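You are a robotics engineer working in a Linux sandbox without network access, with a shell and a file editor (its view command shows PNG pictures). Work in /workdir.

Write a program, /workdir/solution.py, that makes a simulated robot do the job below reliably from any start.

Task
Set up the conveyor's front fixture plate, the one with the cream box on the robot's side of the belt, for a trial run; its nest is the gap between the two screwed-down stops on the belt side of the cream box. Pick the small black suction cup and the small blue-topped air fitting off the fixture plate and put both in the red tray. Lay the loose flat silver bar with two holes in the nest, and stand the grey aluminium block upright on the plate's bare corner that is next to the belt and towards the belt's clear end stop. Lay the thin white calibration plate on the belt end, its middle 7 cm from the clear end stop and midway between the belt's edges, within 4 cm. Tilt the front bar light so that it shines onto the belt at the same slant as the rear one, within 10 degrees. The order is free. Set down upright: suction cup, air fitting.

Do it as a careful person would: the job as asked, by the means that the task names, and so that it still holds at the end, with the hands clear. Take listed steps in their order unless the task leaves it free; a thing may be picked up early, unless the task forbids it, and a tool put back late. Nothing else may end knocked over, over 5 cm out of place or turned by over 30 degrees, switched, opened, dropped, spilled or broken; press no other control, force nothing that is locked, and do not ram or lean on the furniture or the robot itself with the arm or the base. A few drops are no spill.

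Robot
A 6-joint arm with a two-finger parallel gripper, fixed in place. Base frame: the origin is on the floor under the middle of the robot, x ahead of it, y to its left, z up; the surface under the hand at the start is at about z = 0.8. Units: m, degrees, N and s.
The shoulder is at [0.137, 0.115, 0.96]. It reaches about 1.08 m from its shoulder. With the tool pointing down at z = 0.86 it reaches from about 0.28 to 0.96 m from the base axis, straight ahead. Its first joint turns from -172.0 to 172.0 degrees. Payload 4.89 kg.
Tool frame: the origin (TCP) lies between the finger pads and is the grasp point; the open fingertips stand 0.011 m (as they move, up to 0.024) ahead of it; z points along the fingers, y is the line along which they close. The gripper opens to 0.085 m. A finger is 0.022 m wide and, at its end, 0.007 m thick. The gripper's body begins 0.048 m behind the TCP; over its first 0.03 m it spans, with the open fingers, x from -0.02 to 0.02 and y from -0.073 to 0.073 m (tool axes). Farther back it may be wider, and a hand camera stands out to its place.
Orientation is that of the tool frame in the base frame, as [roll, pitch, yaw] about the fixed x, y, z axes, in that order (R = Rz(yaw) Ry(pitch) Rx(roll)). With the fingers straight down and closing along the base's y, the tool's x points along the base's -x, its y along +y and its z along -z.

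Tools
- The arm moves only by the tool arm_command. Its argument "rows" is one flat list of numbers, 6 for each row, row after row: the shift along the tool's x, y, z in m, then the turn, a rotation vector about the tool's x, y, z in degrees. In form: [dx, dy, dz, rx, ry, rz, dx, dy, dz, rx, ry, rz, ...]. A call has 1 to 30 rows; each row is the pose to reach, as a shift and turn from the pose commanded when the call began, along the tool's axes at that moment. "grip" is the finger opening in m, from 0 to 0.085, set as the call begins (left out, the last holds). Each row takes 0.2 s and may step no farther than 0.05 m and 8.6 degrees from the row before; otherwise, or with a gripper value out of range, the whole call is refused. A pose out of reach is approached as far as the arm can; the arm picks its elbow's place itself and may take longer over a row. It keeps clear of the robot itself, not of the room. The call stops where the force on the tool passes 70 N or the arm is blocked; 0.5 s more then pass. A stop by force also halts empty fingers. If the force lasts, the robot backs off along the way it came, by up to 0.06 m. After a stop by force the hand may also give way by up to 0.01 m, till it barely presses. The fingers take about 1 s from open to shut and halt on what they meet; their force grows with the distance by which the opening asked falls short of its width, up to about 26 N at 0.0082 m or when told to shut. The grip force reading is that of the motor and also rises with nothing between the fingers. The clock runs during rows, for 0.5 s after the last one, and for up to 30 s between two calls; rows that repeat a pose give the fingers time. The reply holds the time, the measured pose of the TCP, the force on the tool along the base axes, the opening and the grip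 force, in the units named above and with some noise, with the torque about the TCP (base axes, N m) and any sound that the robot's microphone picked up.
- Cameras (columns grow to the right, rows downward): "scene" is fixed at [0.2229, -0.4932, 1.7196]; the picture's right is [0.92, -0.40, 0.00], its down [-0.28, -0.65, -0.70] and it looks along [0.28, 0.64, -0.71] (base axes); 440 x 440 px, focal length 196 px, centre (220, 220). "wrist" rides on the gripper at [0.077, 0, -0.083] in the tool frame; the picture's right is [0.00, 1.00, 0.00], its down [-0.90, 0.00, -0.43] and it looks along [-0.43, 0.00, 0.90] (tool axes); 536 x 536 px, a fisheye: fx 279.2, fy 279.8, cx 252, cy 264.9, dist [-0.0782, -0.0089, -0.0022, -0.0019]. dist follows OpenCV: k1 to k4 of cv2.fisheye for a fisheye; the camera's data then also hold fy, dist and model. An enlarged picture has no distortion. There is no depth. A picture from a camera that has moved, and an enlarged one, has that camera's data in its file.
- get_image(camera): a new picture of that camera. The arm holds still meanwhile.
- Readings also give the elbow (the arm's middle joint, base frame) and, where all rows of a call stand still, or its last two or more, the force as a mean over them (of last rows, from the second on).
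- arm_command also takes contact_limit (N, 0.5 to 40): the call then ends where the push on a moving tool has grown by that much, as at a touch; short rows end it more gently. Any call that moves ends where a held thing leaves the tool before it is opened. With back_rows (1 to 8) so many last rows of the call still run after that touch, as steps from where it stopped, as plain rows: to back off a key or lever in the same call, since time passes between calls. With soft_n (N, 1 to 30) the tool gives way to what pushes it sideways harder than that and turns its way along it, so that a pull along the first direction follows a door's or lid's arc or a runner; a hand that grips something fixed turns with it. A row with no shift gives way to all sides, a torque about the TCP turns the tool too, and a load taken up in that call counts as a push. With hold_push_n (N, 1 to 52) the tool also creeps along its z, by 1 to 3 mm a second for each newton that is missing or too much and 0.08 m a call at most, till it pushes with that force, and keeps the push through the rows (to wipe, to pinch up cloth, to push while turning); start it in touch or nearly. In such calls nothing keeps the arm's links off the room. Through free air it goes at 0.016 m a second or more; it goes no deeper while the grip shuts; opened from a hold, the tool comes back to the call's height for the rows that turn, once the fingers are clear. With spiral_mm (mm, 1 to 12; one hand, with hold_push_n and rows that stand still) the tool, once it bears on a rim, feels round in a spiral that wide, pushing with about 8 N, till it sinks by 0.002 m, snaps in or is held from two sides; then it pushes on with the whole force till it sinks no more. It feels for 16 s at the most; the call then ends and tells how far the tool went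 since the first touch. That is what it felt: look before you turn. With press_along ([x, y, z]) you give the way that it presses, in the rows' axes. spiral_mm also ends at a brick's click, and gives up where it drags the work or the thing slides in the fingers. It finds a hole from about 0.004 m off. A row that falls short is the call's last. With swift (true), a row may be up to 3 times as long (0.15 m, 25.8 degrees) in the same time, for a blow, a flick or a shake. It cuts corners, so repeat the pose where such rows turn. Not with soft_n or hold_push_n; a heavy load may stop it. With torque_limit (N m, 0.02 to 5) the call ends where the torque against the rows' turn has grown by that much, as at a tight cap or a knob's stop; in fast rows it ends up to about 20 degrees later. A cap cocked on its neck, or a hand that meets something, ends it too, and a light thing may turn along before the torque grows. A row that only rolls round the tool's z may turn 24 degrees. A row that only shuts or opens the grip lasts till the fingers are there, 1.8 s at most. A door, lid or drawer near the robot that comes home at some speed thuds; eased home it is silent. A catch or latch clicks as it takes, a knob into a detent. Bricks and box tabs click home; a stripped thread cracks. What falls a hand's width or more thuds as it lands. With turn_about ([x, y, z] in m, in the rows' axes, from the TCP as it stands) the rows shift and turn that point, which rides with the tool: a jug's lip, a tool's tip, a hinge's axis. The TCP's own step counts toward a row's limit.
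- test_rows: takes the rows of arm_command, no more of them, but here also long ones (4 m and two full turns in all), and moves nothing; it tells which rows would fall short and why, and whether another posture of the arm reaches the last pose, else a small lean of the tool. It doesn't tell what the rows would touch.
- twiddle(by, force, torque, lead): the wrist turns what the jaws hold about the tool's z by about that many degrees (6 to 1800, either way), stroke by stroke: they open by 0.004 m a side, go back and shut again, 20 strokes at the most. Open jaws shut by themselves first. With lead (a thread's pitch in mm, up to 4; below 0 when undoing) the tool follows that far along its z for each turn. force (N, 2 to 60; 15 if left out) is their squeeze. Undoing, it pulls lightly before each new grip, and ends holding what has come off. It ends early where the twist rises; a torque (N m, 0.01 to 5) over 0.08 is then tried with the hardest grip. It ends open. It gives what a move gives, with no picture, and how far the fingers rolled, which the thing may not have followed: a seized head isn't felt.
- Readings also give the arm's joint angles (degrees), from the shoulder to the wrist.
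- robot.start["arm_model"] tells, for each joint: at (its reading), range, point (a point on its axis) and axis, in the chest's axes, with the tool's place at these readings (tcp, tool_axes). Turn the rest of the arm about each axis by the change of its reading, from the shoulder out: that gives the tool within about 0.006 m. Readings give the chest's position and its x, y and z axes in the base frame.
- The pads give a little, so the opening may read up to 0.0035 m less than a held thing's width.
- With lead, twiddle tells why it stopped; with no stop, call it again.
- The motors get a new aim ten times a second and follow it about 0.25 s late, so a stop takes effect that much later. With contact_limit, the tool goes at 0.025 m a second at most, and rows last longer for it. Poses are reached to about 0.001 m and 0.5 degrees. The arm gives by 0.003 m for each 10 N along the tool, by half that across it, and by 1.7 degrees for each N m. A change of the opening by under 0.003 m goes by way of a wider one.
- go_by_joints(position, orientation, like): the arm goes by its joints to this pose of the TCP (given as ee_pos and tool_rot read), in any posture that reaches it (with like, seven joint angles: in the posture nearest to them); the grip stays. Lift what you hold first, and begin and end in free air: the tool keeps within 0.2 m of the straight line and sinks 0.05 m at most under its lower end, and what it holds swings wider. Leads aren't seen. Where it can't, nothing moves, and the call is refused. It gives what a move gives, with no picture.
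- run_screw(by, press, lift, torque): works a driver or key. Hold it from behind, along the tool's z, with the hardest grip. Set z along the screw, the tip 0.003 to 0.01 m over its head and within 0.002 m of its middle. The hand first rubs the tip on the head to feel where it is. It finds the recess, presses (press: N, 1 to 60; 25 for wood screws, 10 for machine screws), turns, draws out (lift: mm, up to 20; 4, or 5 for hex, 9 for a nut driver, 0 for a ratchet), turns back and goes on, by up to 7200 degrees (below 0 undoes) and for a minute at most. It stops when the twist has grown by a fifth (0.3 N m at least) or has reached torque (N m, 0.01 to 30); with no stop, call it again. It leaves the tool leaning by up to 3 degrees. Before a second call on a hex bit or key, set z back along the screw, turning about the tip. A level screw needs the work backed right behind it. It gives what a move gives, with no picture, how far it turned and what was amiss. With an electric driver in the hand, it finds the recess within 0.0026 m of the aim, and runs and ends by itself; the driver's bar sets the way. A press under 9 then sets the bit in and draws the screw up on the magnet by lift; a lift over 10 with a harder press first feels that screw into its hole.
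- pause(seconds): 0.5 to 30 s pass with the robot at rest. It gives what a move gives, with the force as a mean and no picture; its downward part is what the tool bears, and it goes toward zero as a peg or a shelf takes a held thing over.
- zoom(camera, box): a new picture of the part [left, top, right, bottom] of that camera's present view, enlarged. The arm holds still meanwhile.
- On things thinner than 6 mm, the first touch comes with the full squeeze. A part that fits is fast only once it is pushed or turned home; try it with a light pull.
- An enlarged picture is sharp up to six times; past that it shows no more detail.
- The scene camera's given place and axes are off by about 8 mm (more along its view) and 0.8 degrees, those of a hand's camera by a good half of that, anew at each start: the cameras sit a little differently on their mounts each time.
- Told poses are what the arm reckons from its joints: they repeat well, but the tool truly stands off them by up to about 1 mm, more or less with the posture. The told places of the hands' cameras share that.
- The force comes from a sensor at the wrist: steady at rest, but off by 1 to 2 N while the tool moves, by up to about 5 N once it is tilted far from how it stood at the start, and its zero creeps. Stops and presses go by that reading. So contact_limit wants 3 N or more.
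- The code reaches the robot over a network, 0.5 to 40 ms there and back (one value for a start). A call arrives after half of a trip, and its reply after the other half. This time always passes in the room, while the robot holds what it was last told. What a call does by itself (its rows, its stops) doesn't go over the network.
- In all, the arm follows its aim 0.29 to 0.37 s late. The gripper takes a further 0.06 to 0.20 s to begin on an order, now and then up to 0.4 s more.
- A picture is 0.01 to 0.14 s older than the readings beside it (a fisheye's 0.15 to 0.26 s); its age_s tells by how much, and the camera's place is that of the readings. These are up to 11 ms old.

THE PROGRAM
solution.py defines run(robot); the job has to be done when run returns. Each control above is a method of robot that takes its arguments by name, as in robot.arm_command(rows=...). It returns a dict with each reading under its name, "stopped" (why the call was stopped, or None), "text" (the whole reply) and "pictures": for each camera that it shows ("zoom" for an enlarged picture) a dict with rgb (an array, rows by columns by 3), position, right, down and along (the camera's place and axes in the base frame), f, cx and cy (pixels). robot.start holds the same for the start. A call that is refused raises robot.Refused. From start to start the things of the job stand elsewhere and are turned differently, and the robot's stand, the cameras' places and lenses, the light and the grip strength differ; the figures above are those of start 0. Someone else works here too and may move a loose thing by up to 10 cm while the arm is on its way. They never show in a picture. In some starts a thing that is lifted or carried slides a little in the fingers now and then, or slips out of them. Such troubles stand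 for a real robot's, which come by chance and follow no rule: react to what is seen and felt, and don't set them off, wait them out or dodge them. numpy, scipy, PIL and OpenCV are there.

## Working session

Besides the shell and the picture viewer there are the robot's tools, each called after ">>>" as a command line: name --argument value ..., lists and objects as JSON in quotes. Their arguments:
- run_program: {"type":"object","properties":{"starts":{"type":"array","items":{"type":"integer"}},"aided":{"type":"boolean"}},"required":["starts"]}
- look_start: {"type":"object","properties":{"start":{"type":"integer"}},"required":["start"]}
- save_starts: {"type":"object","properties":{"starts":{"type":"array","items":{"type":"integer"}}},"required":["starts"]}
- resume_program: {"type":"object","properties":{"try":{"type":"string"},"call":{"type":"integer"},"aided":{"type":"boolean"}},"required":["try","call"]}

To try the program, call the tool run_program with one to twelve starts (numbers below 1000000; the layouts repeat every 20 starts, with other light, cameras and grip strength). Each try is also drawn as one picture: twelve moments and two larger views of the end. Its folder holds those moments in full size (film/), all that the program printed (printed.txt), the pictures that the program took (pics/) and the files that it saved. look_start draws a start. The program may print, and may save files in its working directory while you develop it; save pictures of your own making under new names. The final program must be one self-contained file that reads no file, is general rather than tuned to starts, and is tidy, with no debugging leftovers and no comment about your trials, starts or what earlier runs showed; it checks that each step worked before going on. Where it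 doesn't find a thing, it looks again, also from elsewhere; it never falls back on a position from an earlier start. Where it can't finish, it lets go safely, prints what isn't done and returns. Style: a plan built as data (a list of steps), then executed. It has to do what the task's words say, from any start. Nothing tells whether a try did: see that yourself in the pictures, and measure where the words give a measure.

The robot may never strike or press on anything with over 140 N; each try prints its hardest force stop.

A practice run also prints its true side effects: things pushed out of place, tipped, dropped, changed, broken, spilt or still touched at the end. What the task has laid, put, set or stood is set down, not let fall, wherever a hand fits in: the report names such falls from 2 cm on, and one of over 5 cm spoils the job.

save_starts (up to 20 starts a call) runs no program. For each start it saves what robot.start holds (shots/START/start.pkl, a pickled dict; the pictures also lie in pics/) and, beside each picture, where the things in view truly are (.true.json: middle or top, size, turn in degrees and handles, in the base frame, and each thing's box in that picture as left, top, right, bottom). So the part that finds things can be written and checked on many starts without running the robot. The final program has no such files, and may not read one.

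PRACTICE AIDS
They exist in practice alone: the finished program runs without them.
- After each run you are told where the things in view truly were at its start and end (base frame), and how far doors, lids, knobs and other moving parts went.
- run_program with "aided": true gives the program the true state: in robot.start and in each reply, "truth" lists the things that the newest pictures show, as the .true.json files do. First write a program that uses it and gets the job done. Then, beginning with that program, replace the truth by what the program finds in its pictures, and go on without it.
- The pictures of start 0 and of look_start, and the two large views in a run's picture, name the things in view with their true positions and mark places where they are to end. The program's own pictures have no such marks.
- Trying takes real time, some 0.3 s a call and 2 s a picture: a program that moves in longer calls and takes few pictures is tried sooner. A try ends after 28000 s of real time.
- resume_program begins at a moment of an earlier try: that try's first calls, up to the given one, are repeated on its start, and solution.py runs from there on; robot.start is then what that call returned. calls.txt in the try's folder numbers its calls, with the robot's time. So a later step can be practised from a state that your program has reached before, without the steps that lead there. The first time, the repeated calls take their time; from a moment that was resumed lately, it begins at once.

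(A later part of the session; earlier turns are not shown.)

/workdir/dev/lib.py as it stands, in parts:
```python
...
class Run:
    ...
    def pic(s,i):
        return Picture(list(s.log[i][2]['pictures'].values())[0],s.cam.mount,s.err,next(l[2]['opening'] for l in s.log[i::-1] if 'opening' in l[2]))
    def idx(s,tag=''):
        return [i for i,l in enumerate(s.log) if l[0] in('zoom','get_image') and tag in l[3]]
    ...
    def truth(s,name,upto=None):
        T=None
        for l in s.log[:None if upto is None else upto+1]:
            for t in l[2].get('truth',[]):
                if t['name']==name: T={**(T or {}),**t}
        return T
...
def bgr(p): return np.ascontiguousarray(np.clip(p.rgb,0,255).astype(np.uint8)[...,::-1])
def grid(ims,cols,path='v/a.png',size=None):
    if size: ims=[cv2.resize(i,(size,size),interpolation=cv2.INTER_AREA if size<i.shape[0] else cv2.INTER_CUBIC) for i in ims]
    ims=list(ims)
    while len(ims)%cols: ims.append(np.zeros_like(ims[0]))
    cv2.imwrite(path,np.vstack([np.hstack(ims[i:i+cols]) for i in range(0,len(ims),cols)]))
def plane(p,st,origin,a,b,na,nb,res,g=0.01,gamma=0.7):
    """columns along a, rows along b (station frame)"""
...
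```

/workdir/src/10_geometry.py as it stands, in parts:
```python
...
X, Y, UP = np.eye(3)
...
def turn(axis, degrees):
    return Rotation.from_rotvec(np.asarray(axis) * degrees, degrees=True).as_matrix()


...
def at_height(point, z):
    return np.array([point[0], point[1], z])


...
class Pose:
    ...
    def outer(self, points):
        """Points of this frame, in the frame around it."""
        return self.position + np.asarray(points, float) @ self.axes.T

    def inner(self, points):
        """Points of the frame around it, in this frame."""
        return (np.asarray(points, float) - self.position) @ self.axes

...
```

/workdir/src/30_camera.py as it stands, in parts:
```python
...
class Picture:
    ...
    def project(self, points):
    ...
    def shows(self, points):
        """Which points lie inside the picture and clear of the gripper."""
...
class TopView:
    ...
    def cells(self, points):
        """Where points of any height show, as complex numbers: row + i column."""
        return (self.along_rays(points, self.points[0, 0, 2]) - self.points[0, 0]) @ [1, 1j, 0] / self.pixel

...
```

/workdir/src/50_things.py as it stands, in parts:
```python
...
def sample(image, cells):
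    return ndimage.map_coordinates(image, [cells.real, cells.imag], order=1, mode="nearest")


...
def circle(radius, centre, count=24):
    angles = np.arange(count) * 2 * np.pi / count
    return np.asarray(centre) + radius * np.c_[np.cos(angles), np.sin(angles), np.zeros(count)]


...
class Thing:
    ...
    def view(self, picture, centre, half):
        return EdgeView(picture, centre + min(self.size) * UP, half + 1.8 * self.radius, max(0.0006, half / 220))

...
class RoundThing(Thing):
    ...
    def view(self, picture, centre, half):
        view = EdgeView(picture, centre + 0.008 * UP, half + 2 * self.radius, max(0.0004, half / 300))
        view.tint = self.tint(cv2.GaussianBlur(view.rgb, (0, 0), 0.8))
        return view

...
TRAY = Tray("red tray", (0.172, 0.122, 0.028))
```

View /workdir/runs/011_start40/film.png

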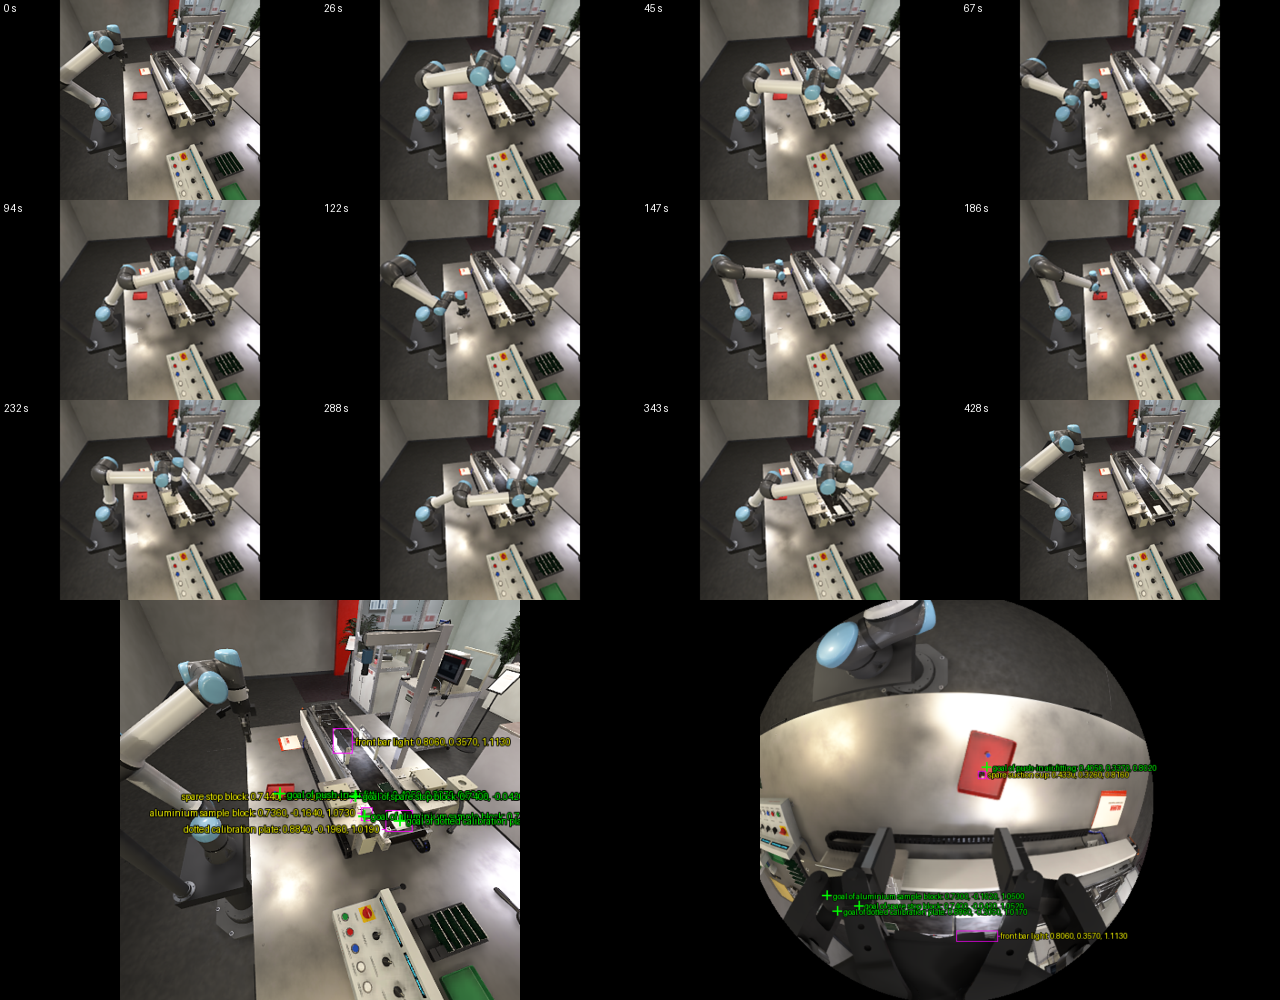

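>>> run_program --starts '[41,44,45,48,54,22]' --aided true

```text
start 41: the program ran to its end; ended at 425 s after 262 calls; force stops 0; side effects: none; picture: runs/012_start41/film.png
truly, at the start (base frame, m): reject tray top [0.47, 0.368, 0.802], turned -155.0 degrees; aluminium sample block middle [0.381, 0.053, 0.823], turned 178.0 degrees; front fixture plate corner top [0.78, -0.112, 1.05], turned -90.0 degrees; front bar light middle [0.856, 0.407, 1.113], turned to 5.0 degrees (shut 0.0, open 75.0); spare stop block middle [0.5, -0.026, 0.804], turned -90.0 degrees; front fixture nest top [0.79, 0.008, 1.052], turned -90.0 degrees; dotted calibration plate middle [0.365, -0.121, 0.802], turned -89.0 degrees; belt end top [0.936, -0.155, 1.017], turned -90.0 degrees
truly, at the end (base frame, m): spare suction cup middle [0.493, 0.382, 0.816], turned -70.0 degrees; reject tray top [0.47, 0.368, 0.802], turned -155.0 degrees; push-in air fitting middle [0.438, 0.355, 0.814], turned -50.0 degrees; aluminium sample block middle [0.786, -0.115, 1.073], turned 180.0 degrees; front fixture plate corner top [0.78, -0.112, 1.05], turned -90.0 degrees; front bar light middle [0.856, 0.407, 1.113], turned to 39.2 degrees (shut 0.0, open 75.0); spare stop block middle [0.795, 0.008, 1.054], turned -90.0 degrees; front fixture nest top [0.79, 0.008, 1.052], turned -90.0 degrees; dotted calibration plate middle [0.934, -0.146, 1.019], turned -90.0 degrees; belt end top [0.936, -0.155, 1.017], turned -90.0 degrees
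truly, parts that move: front bar light turns from 0 (shut) to 75 (open) degrees: 5 at the start, 5 to 39.2 on the way, 39.2 at the end; front fixture plate slides from 0 (shut) to 932 (open) mm: 0 at the start, 0 to 0 on the way, 0 at the end; front drag chain bend slides from 0 (shut) to 468 (open) mm: 0 at the start, 0 to 0 on the way, 0 at the end; rear board pusher slides from 0 (shut) to 92 (open) mm: 0 at the start, 0 to 0 on the way, 0 at the end; rear fixture plate slides from 0 (shut) to 932 (open) mm: 0 at the start, 0 to 0 on the way, 0 at the end; rear bar light turns from 0 (shut) to 75 (open) degrees: 42 at the start, 42 to 42 on the way, 42 at the end; main switch turns from 0 (shut) to 90 (open) degrees: 90 at the start, 90 to 90 on the way, 90 at the end; belt start button slides from 0 (shut) to 3 (open) mm: -0 at the start, -0 to -0 on the way, -0 at the end
To stand the suction cup in the red tray: the suction cup no longer shows where it was.
# cpu 31.3 pictures 110

start 44: the program ran to its end; ended at 455 s after 266 calls; force stops 0; side effects: none; picture: runs/012_start44/film.png
truly, at the start (base frame, m): reject tray top [0.294, 0.126, 0.802], turned -178.0 degrees; push-in air fitting middle [0.751, -0.201, 1.06], turned -38.0 degrees; aluminium sample block middle [0.401, -0.036, 0.823], turned 84.0 degrees; front fixture plate corner top [0.73, -0.212, 1.05], turned -90.0 degrees; front bar light middle [0.806, 0.307, 1.113], turned to 5.0 degrees (shut 0.0, open 75.0); spare stop block middle [0.428, -0.197, 0.804], turned 128.0 degrees; front fixture nest top [0.74, -0.092, 1.052], turned -90.0 degrees; dotted calibration plate middle [0.306, -0.234, 0.802], turned 0.0 degrees; belt end top [0.886, -0.255, 1.017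], turned -90.0 degrees
truly, at the end (base frame, m): spare suction cup middle [0.32, 0.129, 0.816], turned 50.0 degrees; reject tray top [0.294, 0.126, 0.802], turned -178.0 degrees; push-in air fitting middle [0.261, 0.12, 0.814], turned 30.0 degrees; aluminium sample block middle [0.737, -0.214, 1.073], turned 0.0 degrees; front fixture plate corner top [0.73, -0.212, 1.05], turned -90.0 degrees; front bar light middle [0.806, 0.307, 1.113], turned to 40.3 degrees (shut 0.0, open 75.0); front fixture nest top [0.74, -0.092, 1.052], turned -90.0 degrees; dotted calibration plate middle [0.885, -0.245, 1.019], turned -90.0 degrees; belt end top [0.886, -0.255, 1.017], turned -90.0 degrees
truly, parts that move: front bar light turns from 0 (shut) to 75 (open) degrees: 5 at the start, 5 to 40.3 on the way, 40.3 at the end; front fixture plate slides from 0 (shut) to 932 (open) mm: 0 at the start, 0 to 0 on the way, 0 at the end; front drag chain bend slides from 0 (shut) to 468 (open) mm: 0 at the start, 0 to 0 on the way, 0 at the end; rear board pusher slides from 0 (shut) to 92 (open) mm: 0 at the start, 0 to 0 on the way, 0 at the end; rear fixture plate slides from 0 (shut) to 932 (open) mm: 0 at the start, 0 to 0 on the way, 0 at the end; front board pusher slides from 0 (shut) to 92 (open) mm: 0 at the start, 0 to 0 on the way, 0 at the end; main switch turns from 0 (shut) to 90 (open) degrees: 90 at the start, 90 to 90 on the way, 90 at the end; belt start button slides from 0 (shut) to 3 (open) mm: -0 at the start, -0 to -0 on the way, -0 at the end
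# cpu 35.2 pictures 114

start 45: the program ran to its end; ended at 803 s after 195 calls; force stops 0; side effects: none; picture: runs/012_start45/film.png
truly, at the start (base frame, m): reject tray top [0.27, 0.188, 0.802], turned 115.0 degrees; push-in air fitting middle [0.706, -0.245, 1.06], turned 154.0 degrees; aluminium sample block middle [0.392, -0.064, 0.823], turned 67.0 degrees; front fixture plate corner top [0.73, -0.262, 1.05], turned -90.0 degrees; front bar light middle [0.806, 0.257, 1.113], turned to 5.0 degrees (shut 0.0, open 75.0); spare stop block middle [0.371, -0.167, 0.804], turned -67.0 degrees; front fixture nest top [0.74, -0.142, 1.052], turned -90.0 degrees; dotted calibration plate middle [0.288, -0.249, 0.802], turned -91.0 degrees; belt end top [0.886, -0.305, 1.017], turned -90.0 degrees
truly, at the end (base frame, m): spare suction cup middle [0.721, -0.138, 1.062], turned 111.0 degrees; reject tray top [0.27, 0.188, 0.802], turned 115.0 degrees; push-in air fitting middle [0.706, -0.245, 1.06], turned 154.0 degrees; aluminium sample block middle [0.392, -0.064, 0.823], turned 67.0 degrees; front fixture plate corner top [0.73, -0.262, 1.05], turned -90.0 degrees; front bar light middle [0.806, 0.257, 1.113], turned to 5.0 degrees (shut 0.0, open 75.0); spare stop block middle [0.371, -0.167, 0.804], turned -67.0 degrees; front fixture nest top [0.74, -0.142, 1.052], turned -90.0 degrees; dotted calibration plate middle [0.288, -0.249, 0.802], turned -91.0 degrees; belt end top [0.886, -0.305, 1.017], turned -90.0 degrees; front board pusher middle [0.677, -0.142, 1.061], slid to 0.0 (shut 0.0, open 0.092); front fixture plate middle [0.69, -0.151, 1.0], slid to 0.0 (shut 0.0, open 0.932); front drag chain bend middle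 [0.662, -0.117, 0.826], slid to 0.0 (shut 0.0, open 0.468); circuit board middle [0.934, -0.115, 1.018], turned -89.0 degrees
truly, parts that move: front bar light turns from 0 (shut) to 75 (open) degrees: 5 at the start, 5 to 5 on the way, 5 at the end; front fixture plate slides from 0 (shut) to 932 (open) mm: 0 at the start, 0 to 0 on the way, 0 at the end; front drag chain bend slides from 0 (shut) to 468 (open) mm: 0 at the start, 0 to 0 on the way, 0 at the end; rear board pusher slides from 0 (shut) to 92 (open) mm: 0 at the start, 0 to 0 on the way, 0 at the end; rear fixture plate slides from 0 (shut) to 932 (open) mm: 0 at the start, 0 to 0 on the way, 0 at the end; main switch turns from 0 (shut) to 90 (open) degrees: 90 at the start, 90 to 90 on the way, 90 at the end; belt start button slides from 0 (shut) to 3 (open) mm: -0 at the start, -0 to -0 on the way, -0 at the end; belt stop button slides from 0 (shut) to 3 (open) mm: -0 at the start, -0 to -0 on the way, -0 at the end
tray: the arm fell short of a pose.
To stand the suction cup in the red tray: the arm fell short of a pose.
To stand the suction cup in the red tray: the arm fell short of a pose.
To stand the suction cup in the red tray: the arm fell short of a pose.
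To stand the air fitting in the red tray: the arm fell short of a pose.
To stand the air fitting in the red tray: the arm fell short of a pose.
To stand the air fitting in the red tray: the arm fell short of a pose.
To stand the air fitting in the red tray: the arm fell short of a pose.
To stand the air fitting in the red tray: the arm fell short of a pose.
To lay the silver bar in the nest: the arm fell short of a pose.
To lay the silver bar in the nest: the arm fell short of a pose.
To lay the silver bar in the nest: the arm fell short of a pose.
To lay the silver bar in the nest: the arm fell short of a pose.
To lay the silver bar in the nest: the arm fell short of a pose.
To lay the calibration plate on the belt end: the arm fell short of a pose.
To lay the calibration plate on the belt end: the arm fell short of a pose.
To lay the calibration plate on the belt end: the arm fell short of a pose.
To lay the calibration plate on the belt end: the arm fell short of a pose.
To lay the calibration plate on the belt end: the arm fell short of a pose.
To stand the aluminium block on the bare corner: the arm fell short of a pose.
To stand the aluminium block on the bare corner: the arm fell short of a pose.
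To stand the aluminium block on the bare corner: the arm fell short of a pose.
To stand the aluminium block on the bare corner: the arm fell short of a pose.
To stand the aluminium block on the bare corner: the arm fell short of a pose.
To tilt the front bar light to the rear one's slant: the arm fell short of a pose.
To tilt the front bar light to the rear one's slant: the arm fell short of a pose.
To tilt the front bar light to the rear one's slant: the arm fell short of a pose.
To tilt the front bar light to the rear one's slant: the arm fell short of a pose.
To tilt the front bar light to the rear one's slant: the arm fell short of a pose.
Stopped: the arm fell short of a pose.
Not done: stand the suction cup in the red tray.
Not done: stand the air fitting in the red tray.
Not done: lay the silver bar in the nest.
Not done: lay the calibration plate on the belt end.
Not done: stand the aluminium block on the bare corner.
Not done: tilt the front bar light to the rear one's slant.
# cpu 1124.1 pictures 49

start 48: the program ran to its end; ended at 456 s after 274 calls; force stops 0; side effects: none; picture: runs/012_start48/film.png
truly, at the start (base frame, m): reject tray top [0.311, 0.39, 0.802], turned -90.0 degrees; aluminium sample block middle [0.34, 0.065, 0.823], turned -10.0 degrees; front fixture plate corner top [0.78, -0.112, 1.05], turned -90.0 degrees; front bar light middle [0.856, 0.407, 1.113], turned to 5.0 degrees (shut 0.0, open 75.0); spare stop block middle [0.494, -0.052, 0.804], turned 54.0 degrees; front fixture nest top [0.79, 0.008, 1.052], turned -90.0 degrees; dotted calibration plate middle [0.325, -0.15, 0.802], turned -90.0 degrees; belt end top [0.936, -0.155, 1.017], turned -90.0 degrees
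truly, at the end (base frame, m): spare suction cup middle [0.306, 0.414, 0.816], turned 22.0 degrees; reject tray top [0.311, 0.39, 0.802], turned -90.0 degrees; push-in air fitting middle [0.306, 0.354, 0.814], turned -166.0 degrees; aluminium sample block middle [0.785, -0.115, 1.073], turned 0.0 degrees; front fixture plate corner top [0.78, -0.112, 1.05], turned -90.0 degrees; front bar light middle [0.856, 0.407, 1.113], turned to 39.3 degrees (shut 0.0, open 75.0); spare stop block middle [0.793, 0.007, 1.054], turned 90.0 degrees; front fixture nest top [0.79, 0.008, 1.052], turned -90.0 degrees; dotted calibration plate middle [0.934, -0.146, 1.019], turned -90.0 degrees; belt end top [0.936, -0.155, 1.017], turned -90.0 degrees
truly, parts that move: front bar light turns from 0 (shut) to 75 (open) degrees: 5 at the start, 5 to 39.3 on the way, 39.3 at the end; front fixture plate slides from 0 (shut) to 932 (open) mm: 0 at the start, 0 to 0 on the way, 0 at the end; front drag chain bend slides from 0 (shut) to 468 (open) mm: 0 at the start, 0 to 0 on the way, 0 at the end; rear board pusher slides from 0 (shut) to 92 (open) mm: 0 at the start, 0 to 0 on the way, 0 at the end; rear fixture plate slides from 0 (shut) to 932 (open) mm: 0 at the start, 0 to 0 on the way, 0 at the end; main switch turns from 0 (shut) to 90 (open) degrees: 90 at the start, 90 to 90 on the way, 90 at the end; belt start button slides from 0 (shut) to 3 (open) mm: -0 at the start, -0 to -0 on the way, -0 at the end; belt speed dial turns from -60 (shut) to 60 (open) degrees: 0 at the start, 0 to 0 on the way, 0 at the end
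To stand the suction cup in the red tray: the suction cup no longer shows where it was.
# cpu 33.9 pictures 117

start 54: the program ran to its end; ended at 1377 s after 182 calls; force stops 0; side effects: sucker tipped; picture: runs/012_start54/film.png
truly, at the start (base frame, m): reject tray top [0.332, 0.097, 0.802], turned -11.0 degrees; push-in air fitting middle [0.762, -0.288, 1.06], turned 101.0 degrees; aluminium sample block middle [0.376, -0.047, 0.823], turned -6.0 degrees; front fixture plate corner top [0.73, -0.262, 1.05], turned -90.0 degrees; front bar light middle [0.806, 0.257, 1.113], turned to 5.0 degrees (shut 0.0, open 75.0); spare stop block middle [0.361, -0.185, 0.804], turned 93.0 degrees; front fixture nest top [0.74, -0.142, 1.052], turned -90.0 degrees; dotted calibration plate middle [0.275, -0.3, 0.802], turned -90.0 degrees; belt end top [0.886, -0.305, 1.017], turned -90.0 degrees; front fixture plate middle [0.69, -0.151, 1.0], slid to 0.0 (shut 0.0, open 0.932)
truly, at the end (base frame, m): spare suction cup middle [0.729, -0.13, 1.057], turned -147.0 degrees; reject tray top [0.332, 0.097, 0.802], turned -11.0 degrees; push-in air fitting middle [0.682, -0.271, 1.06], turned 99.0 degrees; aluminium sample block middle [0.376, -0.047, 0.823], turned -6.0 degrees; front fixture plate corner top [0.73, -0.262, 1.05], turned -90.0 degrees; front bar light middle [0.806, 0.257, 1.113], turned to 5.0 degrees (shut 0.0, open 75.0); spare stop block middle [0.361, -0.185, 0.804], turned 93.0 degrees; front fixture nest top [0.74, -0.142, 1.052], turned -90.0 degrees; dotted calibration plate middle [0.275, -0.3, 0.802], turned -90.0 degrees; belt end top [0.886, -0.305, 1.017], turned -90.0 degrees; front fixture plate middle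 [0.69, -0.151, 1.0], slid to 0.0 (shut 0.0, open 0.932); front drag chain bend middle [0.662, -0.117, 0.826], slid to 0.0 (shut 0.0, open 0.468); circuit board middle [0.934, -0.115, 1.018], turned -89.0 degrees
truly, parts that move: front bar light turns from 0 (shut) to 75 (open) degrees: 5 at the start, 5 to 5 on the way, 5 at the end; front fixture plate slides from 0 (shut) to 932 (open) mm: 0 at the start, 0 to 0 on the way, 0 at the end; front drag chain bend slides from 0 (shut) to 468 (open) mm: 0 at the start, 0 to 0 on the way, 0 at the end; rear board pusher slides from 0 (shut) to 92 (open) mm: 0 at the start, 0 to 0 on the way, 0 at the end; rear fixture plate slides from 0 (shut) to 932 (open) mm: 0 at the start, 0 to 0 on the way, 0 at the end; main switch turns from 0 (shut) to 90 (open) degrees: 90 at the start, 90 to 90 on the way, 90 at the end; belt start button slides from 0 (shut) to 3 (open) mm: -0 at the start, -0 to -0 on the way, -0 at the end; rear bar light turns from 0 (shut) to 75 (open) degrees: 42 at the start, 42 to 42 on the way, 42 at the end
tray: the arm fell short of a pose.
To stand the suction cup in the red tray: the arm fell short of a pose.
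To stand the suction cup in the red tray: the arm fell short of a pose.
To stand the suction cup in the red tray: the arm fell short of a pose.
To stand the air fitting in the red tray: the arm fell short of a pose.
To stand the air fitting in the red tray: the arm fell short of a pose.
To stand the air fitting in the red tray: the arm fell short of a pose.
To stand the air fitting in the red tray: the arm fell short of a pose.
To stand the air fitting in the red tray: the arm fell short of a pose.
To lay the silver bar in the nest: the arm fell short of a pose.
To lay the silver bar in the nest: the arm fell short of a pose.
To lay the silver bar in the nest: the arm fell short of a pose.
To lay the silver bar in the nest: the arm fell short of a pose.
To lay the silver bar in the nest: the arm fell short of a pose.
To lay the calibration plate on the belt end: the arm fell short of a pose.
To lay the calibration plate on the belt end: the arm fell short of a pose.
To lay the calibration plate on the belt end: the arm fell short of a pose.
To lay the calibration plate on the belt end: the arm fell short of a pose.
To lay the calibration plate on the belt end: the arm fell short of a pose.
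To stand the aluminium block on the bare corner: the arm fell short of a pose.
To stand the aluminium block on the bare corner: the arm fell short of a pose.
To stand the aluminium block on the bare corner: the arm fell short of a pose.
To stand the aluminium block on the bare corner: the arm fell short of a pose.
To stand the aluminium block on the bare corner: the arm fell short of a pose.
To tilt the front bar light to the rear one's slant: the arm fell short of a pose.
To tilt the front bar light to the rear one's slant: the arm fell short of a pose.
To tilt the front bar light to the rear one's slant: the arm fell short of a pose.
To tilt the front bar light to the rear one's slant: the arm fell short of a pose.
To tilt the front bar light to the rear one's slant: the arm fell short of a pose.
Stopped: the arm fell short of a pose.
Not done: stand the suction cup in the red tray.
Not done: stand the air fitting in the red tray.
Not done: lay the silver bar in the nest.
Not done: lay the calibration plate on the belt end.
Not done: stand the aluminium block on the bare corner.
Not done: tilt the front bar light to the rear one's slant.
# cpu 1766.6 pictures 43

start 22: the program ran to its end; ended at 471 s after 285 calls; force stops 0; side effects: none; picture: runs/012_start22/film.png
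truly, at the start (base frame, m): reject tray top [0.395, 0.219, 0.802], turned -37.0 degrees; push-in air fitting middle [0.758, -0.192, 1.06], turned -9.0 degrees; aluminium sample block middle [0.299, -0.079, 0.823], turned -15.0 degrees; front fixture plate corner top [0.73, -0.212, 1.05], turned -90.0 degrees; front bar light middle [0.806, 0.307, 1.113], turned to 5.0 degrees (shut 0.0, open 75.0); spare stop block middle [0.365, -0.128, 0.804], turned 18.0 degrees; front fixture nest top [0.74, -0.092, 1.052], turned -90.0 degrees; dotted calibration plate middle [0.275, -0.25, 0.802], turned -90.0 degrees; belt end top [0.886, -0.255, 1.017], turned -90.0 degrees
truly, at the end (base frame, m): spare suction cup middle [0.415, 0.196, 0.816], turned 97.0 degrees; reject tray top [0.395, 0.219, 0.802], turned -37.0 degrees; push-in air fitting middle [0.364, 0.232, 0.814], turned 118.0 degrees; aluminium sample block middle [0.736, -0.215, 1.073], turned 0.0 degrees; front fixture plate corner top [0.73, -0.212, 1.05], turned -90.0 degrees; front bar light middle [0.806, 0.307, 1.113], turned to 39.4 degrees (shut 0.0, open 75.0); spare stop block middle [0.745, -0.092, 1.054], turned 90.0 degrees; front fixture nest top [0.74, -0.092, 1.052], turned -90.0 degrees; dotted calibration plate middle [0.884, -0.246, 1.019], turned -90.0 degrees; belt end top [0.886, -0.255, 1.017], turned -90.0 degrees
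truly, parts that move: front bar light turns from 0 (shut) to 75 (open) degrees: 5 at the start, 4.9 to 39.4 on the way, 39.4 at the end; front fixture plate slides from 0 (shut) to 932 (open) mm: 0 at the start, 0 to 0 on the way, 0 at the end; front drag chain bend slides from 0 (shut) to 468 (open) mm: 0 at the start, 0 to 0 on the way, 0 at the end; rear board pusher slides from 0 (shut) to 92 (open) mm: 0 at the start, 0 to 0 on the way, 0 at the end; rear fixture plate slides from 0 (shut) to 932 (open) mm: 0 at the start, 0 to 0 on the way, 0 at the end; rear drag chain bend slides from 0 (shut) to 468 (open) mm: 0 at the start, 0 to 0 on the way, 0 at the end; main switch turns from 0 (shut) to 90 (open) degrees: 90 at the start, 90 to 90 on the way, 90 at the end; belt start button slides from 0 (shut) to 3 (open) mm: -0 at the start, -0 to -0 on the way, -0 at the end
# 132 STOP at [0.4509, -0.0986, 0.8844]
To lay the silver bar in the nest: stopped in row 17: the held thing left the tool; the commanded pose is now the measured one.
# 150 STOP at [0.4707, -0.092, 0.91]
To lay the silver bar in the nest: stopped in row 17: the held thing left the tool; the commanded pose is now the measured one.
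# cpu 32.2 pictures 117
```

```bash
cd /workdir; for s in 45 54; do head -8 runs/012_start$s/printed.txt; grep -v "wide" runs/012_start$s/dev.txt | head -32 | cut -c1-200; done
```

```text
To stand the suction cup in the red tray: the suction cup no longer shows where it was.
To stand the suction cup in the red tray: a finger met something on the way to the suction cup.
To stand the suction cup in the red tray: the arm fell short of a pose.
To stand the suction cup in the red tray: the arm fell short of a pose.
To stand the suction cup in the red tray: the arm fell short of a pose.
To stand the air fitting in the red tray: the arm fell short of a pose.
To stand the air fitting in the red tray: the arm fell short of a pose.
To stand the air fitting in the red tray: the arm fell short of a pose.
14 station [ 0.7414 -0.1413  1.0505] -0.1 [-0.0013 -0.0027  0.0075  0.4201 -0.2128 -0.3646]
24 inspect air fitting [0.92] [ 0.7068 -0.2452  1.0505] up yaw -5 err [ 0.8 -0.2] tilt 0
30 inspect suction cup [0.75, 0.76] [ 0.7563 -0.0928  1.0505] up yaw 7 err [ 1.3 -2.8] tilt 11
39 inspect silver bar [0.87] [ 0.3717 -0.1675  0.8005] up yaw 23 err [ 0.7 -0.5] tilt 0
43 inspect aluminium block [0.88] [ 0.3929 -0.064   0.8005] up yaw 67 err [ 0.9 -0. ] tilt 0
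50 inspect calibration plate [0.91] [ 0.2885 -0.2496  0.8005] up yaw 89 err [ 0.5 -0.6] tilt 0
57 inspect red tray [0.83] [0.2659 0.1891 0.8005] up yaw 115 err [-4.1  1.1] tilt 0
61 inspect red tray [0.84] [0.2658 0.1886 0.8005] up yaw 115 err [-4.2  0.6] tilt 0
69 inspect suction cup [0.42, 0.56, 0.54] NONE at [ 0.7563 -0.0928  1.0505] up yaw 7 err [35.3 45.2] tilt 0
77 inspect suction cup [0.92] [ 0.7231 -0.1371  1.0505] up yaw -3 err [2.1 0.9] tilt 0
77 grasp suction cup [ 0.7291 -0.1371  1.0856] [ 0. -0. -0.] 0.0238 final
80 still suction cup False [0.07]
85 inspect red tray [0.82] [0.2655 0.1891 0.8005] up yaw 115 err [-4.5  1.1] tilt 0
89 inspect suction cup [0.93] [ 0.723  -0.1374  1.0505] up yaw 15 err [2.  0.6] tilt 0
89 grasp suction cup [ 0.729  -0.1374  1.0856] [   0.   -0. -180.] 0.0238 final
93 out of reach, approached as far as the arm can: row 4 (row 4: joint 6 at its end (1 is at the shoulder); short by 0.002 m and 9.0 degrees)
93 touch left [ 0.3 -0.6 27.8] [0.4, 0.0, -0.1]
93 inspect red tray [] NONE at [0.2655 0.1891 0.8005] up yaw 115 err [-4.5  1.1] tilt 0
94 out of reach, approached as far as the arm can: row 3 (row 3: joint 6 at its end (1 is at the shoulder); short by 0.005 m and 8.0 degrees)
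95 out of reach, approached as far as the arm can: row 2 (row 2: joint 6 at its end (1 is at the shoulder); short by 0.003 m and 5.0 degrees)
96 out of reach, approached as far as the arm can: row 2 (row 2: joint 6 at its end (1 is at the shoulder); short by 0.003 m and 5.0 degrees)
97 out of reach, approached as far as the arm can: row 2 (row 2: joint 6 at its end (1 is at the shoulder); short by 0.004 m and 5.0 degrees)
98 out of reach, approached as far as the arm can: row 2 (row 2: joint 6 at its end (1 is at the shoulder); short by 0.004 m and 5.0 degrees)
99 out of reach, approached as far as the arm can: row 2 (row 2: joint 6 at its end (1 is at the shoulder); short by 0.004 m and 5.0 degrees)
100 out of reach, approached as far as the arm can: row 2 (row 2: joint 6 at its end (1 is at the shoulder); short by 0.004 m and 5.0 degrees)
101 out of reach, approached as far as the arm can: row 2 (row 2: joint 6 at its end (1 is at the shoulder); short by 0.004 m and 5.0 degrees)
101 inspect silver bar [] NONE at [ 0.3717 -0.1675  0.8005] up yaw 23 err [ 0.7 -0.5] tilt 0
102 out of reach, approached as far as the arm can: row 2 (row 2: joint 6 at its end (1 is at the shoulder); short by 0.003 m and 5.0 degrees)
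103 out of reach, approached as far as the arm can: row 2 (row 2: joint 6 at its end (1 is at the shoulder); short by 0.004 m and 5.0 degrees)
104 out of reach, approached as far as the arm can: row 2 (row 2: joint 6 at its end (1 is at the shoulder); short by 0.003 m and 5.0 degrees)
105 out of reach, approached as far as the arm can: row 2 (row 2: joint 6 at its end (1 is at the shoulder); short by 0.004 m and 5.0 degrees)
106 out of reach, approached as far as the arm can: row 2 (row 2: joint 6 at its end (1 is at the shoulder); short by 0.004 m and 5.0 degrees)
To stand the suction cup in the red tray: the suction cup no longer shows where it was.
To stand the suction cup in the red tray: the arm fell short of a pose.
To stand the suction cup in the red tray: the arm fell short of a pose.
To stand the suction cup in the red tray: the arm fell short of a pose.
To stand the suction cup in the red tray: the arm fell short of a pose.
To stand the air fitting in the red tray: the arm fell short of a pose.
To stand the air fitting in the red tray: the arm fell short of a pose.
To stand the air fitting in the red tray: the arm fell short of a pose.
14 station [ 0.7399 -0.1412  1.05  ] 0.03 [-0.0004 -0.0006 -0.0021  0.161  -0.1372 -0.3013]
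24 inspect air fitting [0.89] [ 0.7611 -0.2882  1.05  ] up yaw -12 err [-0.9 -0.2] tilt 0
28 inspect suction cup [0.93] [ 0.7297 -0.1036  1.05  ] up yaw -1 err [-1.3  1.4] tilt 7
40 inspect red tray [0.7, 0.74] [0.3264 0.0929 0.8   ] up yaw 168 err [-5.6 -4.1] tilt 0
44 inspect aluminium block [0.9] [ 0.3751 -0.047   0.8   ] up yaw 84 err [-0.9  0. ] tilt 0
48 inspect silver bar [0.86] [ 0.36   -0.1852  0.8   ] up yaw 3 err [-1.  -0.2] tilt 0
55 inspect calibration plate [0.88] [ 0.274  -0.2999  0.8   ] up yaw 90 err [-1.   0.1] tilt 0
61 inspect red tray [0.71, 0.72] [0.3279 0.1019 0.8   ] up yaw 169 err [-4.1  4.9] tilt 0
65 inspect suction cup [0.92] [ 0.73   -0.1038  1.05  ] up yaw -2 err [-1.   1.2] tilt 7
65 grasp suction cup [ 0.73   -0.1038  1.0851] [ 0. -0. -0.] 0.0238 final
68 still suction cup False [0.09]
75 inspect red tray [0.7, 0.73] [0.3258 0.0927 0.8   ] up yaw 168 err [-6.2 -4.3] tilt 0
79 inspect suction cup [0.92] [ 0.7299 -0.1036  1.05  ] up yaw 1 err [-1.1  1.4] tilt 7
79 grasp suction cup [ 0.7299 -0.1036  1.0876] [   0.   -0. -180.] 0.0238 final
84 grip 0.008 21.0 [-0.3, 0.1, 0.4]
85 out of reach, approached as far as the arm can: row 4 (row 4: joint 6 at its end (1 is at the shoulder); short by 0.001 m and 4.0 degrees)
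86 touch left [-0.1 -0.1 10.3] [0.4, 0.2, 0.4]
87 inspect red tray [] NONE at [0.3258 0.0927 0.8   ] up yaw 168 err [-6.2 -4.3] tilt 0
88 out of reach, approached as far as the arm can: row 2 (row 2: joint 6 at its end (1 is at the shoulder); short by 0.003 m and 5.0 degrees)
89 out of reach, approached as far as the arm can: row 2 (row 2: joint 6 at its end (1 is at the shoulder); short by 0.003 m and 5.0 degrees)
90 out of reach, approached as far as the arm can: row 2 (row 2: joint 6 at its end (1 is at the shoulder); short by 0.004 m and 5.0 degrees)
91 out of reach, approached as far as the arm can: row 2 (row 2: joint 6 at its end (1 is at the shoulder); short by 0.004 m and 5.0 degrees)
92 out of reach, approached as far as the arm can: row 2 (row 2: joint 6 at its end (1 is at the shoulder); short by 0.004 m and 5.0 degrees)
93 out of reach, approached as far as the arm can: row 2 (row 2: joint 6 at its end (1 is at the shoulder); short by 0.004 m and 5.0 degrees)
94 out of reach, approached as far as the arm can: row 2 (row 2: joint 6 at its end (1 is at the shoulder); short by 0.004 m and 5.0 degrees)
95 out of reach, approached as far as the arm can: row 2 (row 2: joint 6 at its end (1 is at the shoulder); short by 0.004 m and 5.0 degrees)
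95 inspect silver bar [] NONE at [ 0.36   -0.1852  0.8   ] up yaw 3 err [-1.  -0.2] tilt 0
96 out of reach, approached as far as the arm can: row 2 (row 2: joint 6 at its end (1 is at the shoulder); short by 0.004 m and 5.0 degrees)
97 out of reach, approached as far as the arm can: row 2 (row 2: joint 6 at its end (1 is at the shoulder); short by 0.004 m and 5.0 degrees)
98 out of reach, approached as far as the arm can: row 2 (row 2: joint 6 at its end (1 is at the shoulder); short by 0.004 m and 5.0 degrees)
99 out of reach, approached as far as the arm can: row 2 (row 2: joint 6 at its end (1 is at the shoulder); short by 0.004 m and 5.0 degrees)
100 out of reach, approached as far as the arm can: row 2 (row 2: joint 6 at its end (1 is at the shoulder); short by 0.004 m and 5.0 degrees)
```

```bash
cd /workdir && cat > /tmp/a.py <<'E'
exec(open('dev/lib.py').read())
ims=[]
for d in ['012_start45','012_start54','012_start41','012_start48','011_start40','012_start44']:
    r=Run('runs/'+d); i=r.idx('still_there')[0]; p=r.pic(i); im=bgr(p)
    T=r.truth('spare suction cup',i); c=np.array(T['centre'])-0.012*UP
    pts=circle(0.013,c); 
    for q,s in zip(p.project(pts),p.shows(pts)): cv2.circle(im,tuple(q.astype(int)),2,(0,255,0) if s else (0,0,255),-1)
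    ims.append(im); print(d,i,p.tool.inner(c),p.opening)
grid(ims,3,size=380)
E
python3 /tmp/a.py; grep -h still runs/012*/dev.txt | grep -v tray | awk '{print $3,$4,$5,$6}' | tr '\n' ';'
```

```text
012_start45 80 [ 0.0077 -0.0001  0.0937] 0.0245
012_start54 68 [-0.0008 -0.0017  0.0917] 0.0236
012_start41 65 [-0.0009  0.      0.0929] 0.0241
012_start48 71 [ 0.003  -0.0012  0.0935] 0.0236
011_start40 64 [-0.0003  0.001   0.0929] 0.0237
012_start44 64 [-0.0002  0.0007  0.0922] 0.0245
suction cup True [0.67];air fitting True [0.91];silver bar True [0.89];silver bar True [0.86];silver bar True [0.7];calibration plate True [0.88];aluminium block True [0.78];suction cup False [0.4];air fitting True [0.86];silver bar True [0.63];calibration plate True [0.91];aluminium block True [0.89];suction cup True [0.85];air fitting True [0.91];silver bar True [0.71];calibration plate True [0.86];aluminium block True [0.89];suction cup False [0.07];suction cup False [0.12];air fitting True [0.87];silver bar True [0.87];calibration plate True [0.92];aluminium block True [0.83];suction cup False [0.09];
```

View /workdir/v/a.png

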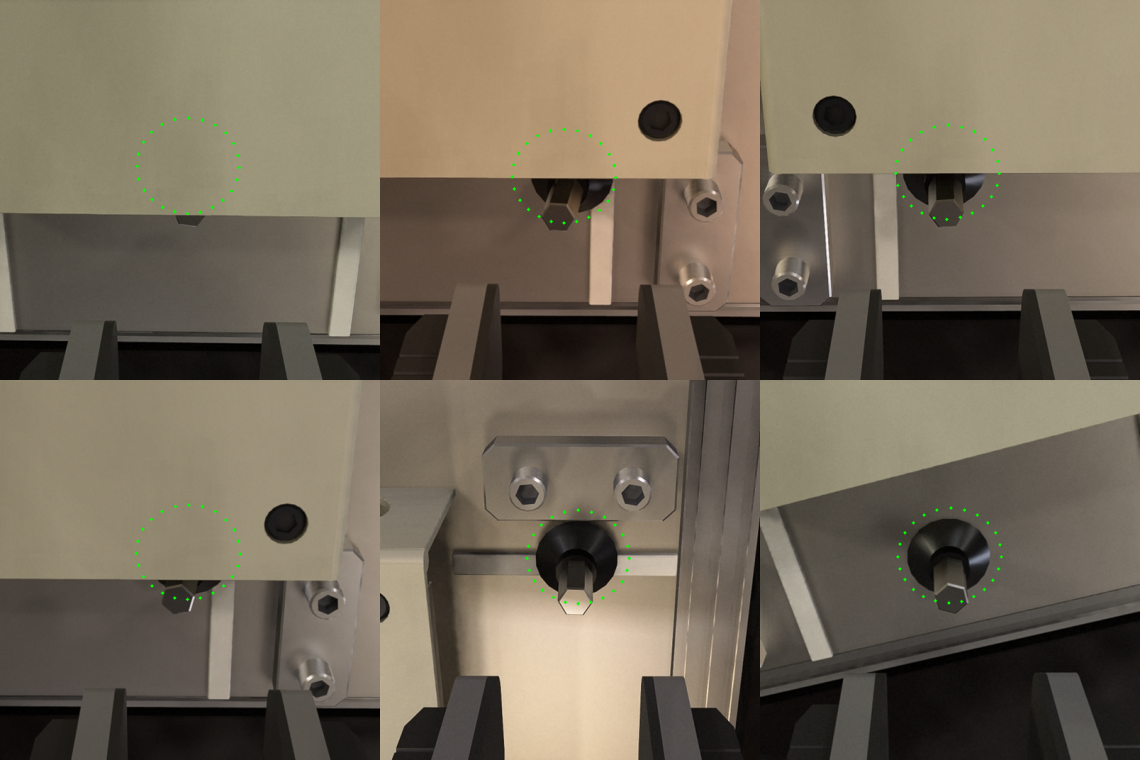

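```bash
cd /workdir
cat > /tmp/a.py <<'E'
exec(open('dev/lib.py').read())
ims=[]
for d in ['012_start54','011_start40','012_start41']:
    r=Run('runs/'+d); T=r.truth('reject tray'); tp=Pose(at_height(T['top'],0.8),turn(UP,T.get('turn',T.get('yaw',0))))
    if not ims: print(T)
    ii=[i for i in r.idx('inspect') if 'locate' in r.log[i][3]][:2]
    for i in ii:
        p=r.pic(i); im=bgr(p)
        pts=tp.outer([[a*.086,b*.061,.028] for a,b in((1,1),(1,-1),(-1,-1),(-1,1))])
        for q in p.project(pts): cv2.circle(im,tuple(q.astype(int)),2,(0,255,0),-1)
        ims.append(im)
grid(ims,3,size=420)
E
python3 /tmp/a.py
```

```text
{'name': 'reject tray', 'top': [0.332, 0.097, 0.802], 'size': [0.166, 0.116], 'yaw': -11.0, 'centre': [0.332, 0.097, 0.814], 'tilt': 0, 'foot_top_z': [0.8, 0.828]}
```

View /workdir/v/a.png

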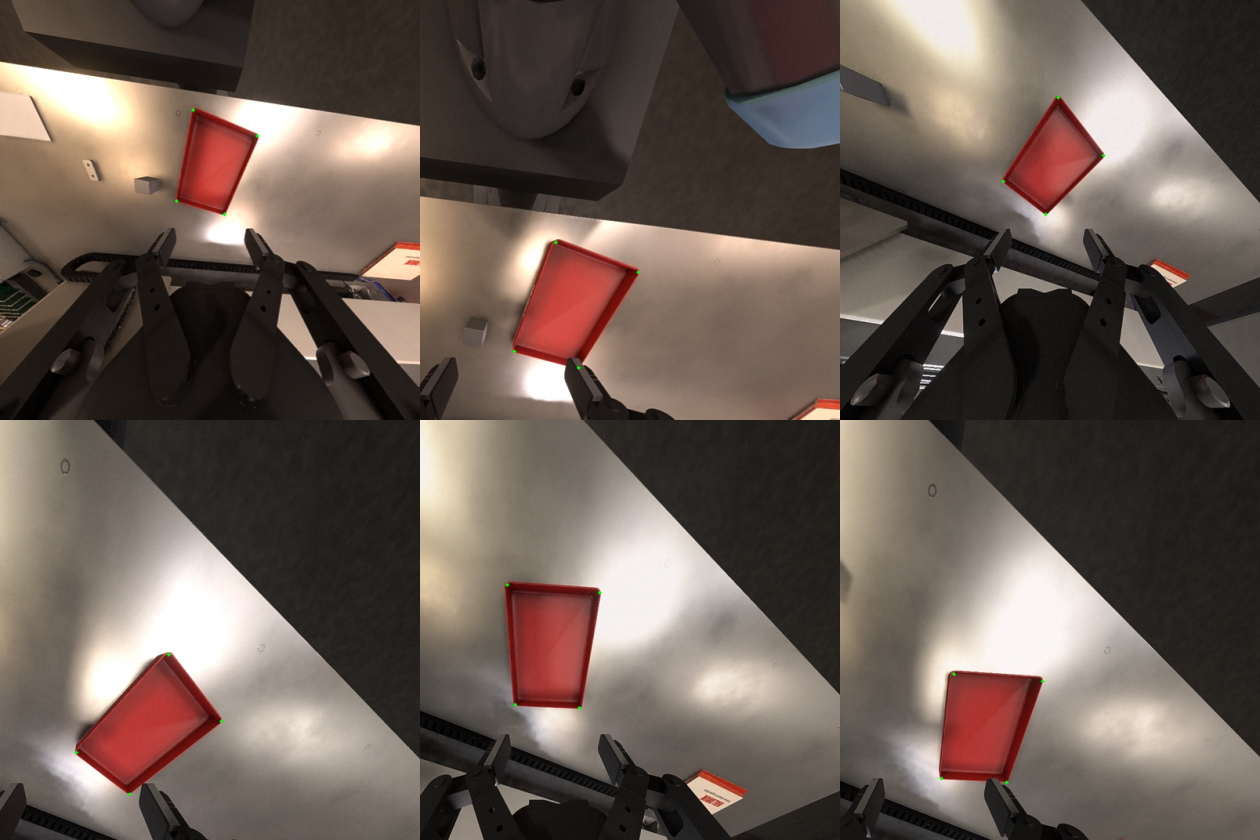

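```bash
cd /workdir && cat > /tmp/a.py <<'E'
exec(open('dev/lib.py').read())
ims=[]
for d in ['012_start54','011_start40','012_start41','012_start48']:
    r=Run('runs/'+d); T=r.truth('reject tray'); tp=Pose(at_height(T['top'],0.8),turn(UP,T['yaw']))
    ii=[i for i in r.idx('inspect') if 'locate' in r.log[i][3]][:2]+r.idx('unmoved')[:1]
    for i in ii:
        p=r.pic(i); v=TRAY.view(p,tp.position,0.015); out=[]
        for s,h in((X,.086),(-X,.086),(Y,.061),(-Y,.061)):
            o=np.arange(h-.015,h+.02,.00025)
            pts=tp.outer(o[:,None,None]*s+np.linspace(-.03,.03,9)[:,None]*np.cross(UP,s)+.028*UP)
            pr=np.median(sample(v.tint,v.cells(pts)),axis=1); out.append(o[np.argmax(pr<.5)])
        print(d,i,np.array(out)*1000, tp.inner(p.camera.position))
    if len(ims)<2: ims.append(plane(p,tp,[-.1,-.075,.028],X,Y,600,450,1/3000))
grid(ims,2)
E
python3 /tmp/a.py
```

```text
012_start54 57 [90.25 90.25 64.75 65.5 ] [-0.0157 -0.0082  0.2509]
012_start54 59 [87.5  90.75 64.75 69.  ] [-0.0543 -0.1098  0.2506]
011_start40 55 [88.75 89.   65.5  64.25] [0.0089 0.0091 0.2452]
011_start40 57 [89.25 88.25 69.75 63.75] [0.0034 0.1172 0.2451]
011_start40 73 [88.75 86.75 66.   63.5 ] [0.0313 0.0505 0.1523]
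012_start41 56 [90.5  87.75 65.75 63.75] [0.0214 0.0022 0.2578]
012_start41 58 [90.5  87.5  67.5  63.75] [0.082  0.0932 0.258 ]
012_start41 85 [90.75 71.   65.25 64.  ] [0.0553 0.0106 0.1635]
012_start48 60 [90.5 89.5 66.5 65. ] [ 0.0098 -0.0124  0.2528]
012_start48 62 [92.5  89.5  66.5  64.75] [ 0.1199 -0.0058  0.2519]
012_start48 93 [90.5  89.75 65.5  64.75] [ 0.0373 -0.0511  0.1599]
```

View /workdir/v/a.png

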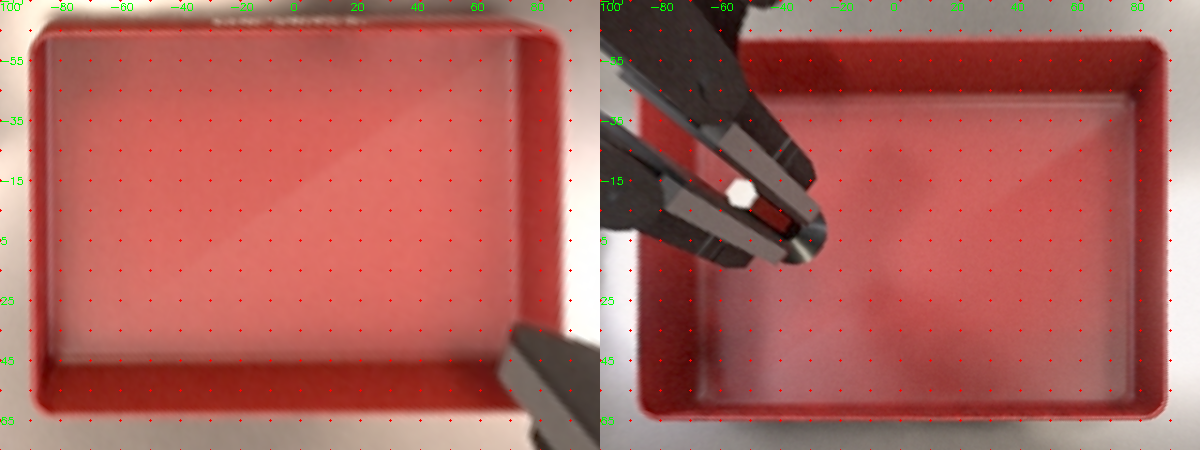

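```bash
cd /workdir && grep -n "0.172\|WALL = \|FLOOR, WALL" src/*.py; grep -n "def links" -A8 src/20_arm.py; ls -la src solution.py
```

```text
src/50_things.py:305:    FLOOR, WALL = 0.0035, 0.005
src/50_things.py:349:TRAY = Tray("red tray", (0.172, 0.122, 0.028))
85:    def links(self, pose):
86-        """Points along the forearm and the wrist with the tool at this pose; None if it is out of reach."""
87-        angles = self.home.copy()
88-        swing = heading(pose.position - self.points[0]) - heading(self.tool.position - self.points[0])
89-        angles[0] += swing
90-        angles[-1] += swing - tilt_and_yaw(pose.axes)[2] + tilt_and_yaw(self.tool.axes)[2]
91-        for _ in range(24):
92-            angles = np.clip(angles, *self.limits.T)
93-            tool, points, axes = self.forward(angles)
-rw-r--r-- 1 agent agent 80710 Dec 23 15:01 solution.py

src:
total 92
drwxr-xr-x  2 agent agent  4096 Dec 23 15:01 .
drwxr-xr-x 10 agent agent  4096 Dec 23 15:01 ..
-rw-r--r--  1 agent agent  3889 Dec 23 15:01 10_geometry.py
-rw-r--r--  1 agent agent  7977 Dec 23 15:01 20_arm.py
-rw-r--r--  1 agent agent  5647 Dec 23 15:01 30_camera.py
-rw-r--r--  1 agent agent  7856 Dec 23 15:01 40_station.py
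-rw-r--r--  1 agent agent 17934 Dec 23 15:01 50_things.py
-rw-r--r--  1 agent agent 14522 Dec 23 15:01 60_looking.py
-rw-r--r--  1 agent agent 11764 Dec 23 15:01 65_handling.py
-rw-r--r--  1 agent agent  6743 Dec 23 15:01 70_plan.py
```

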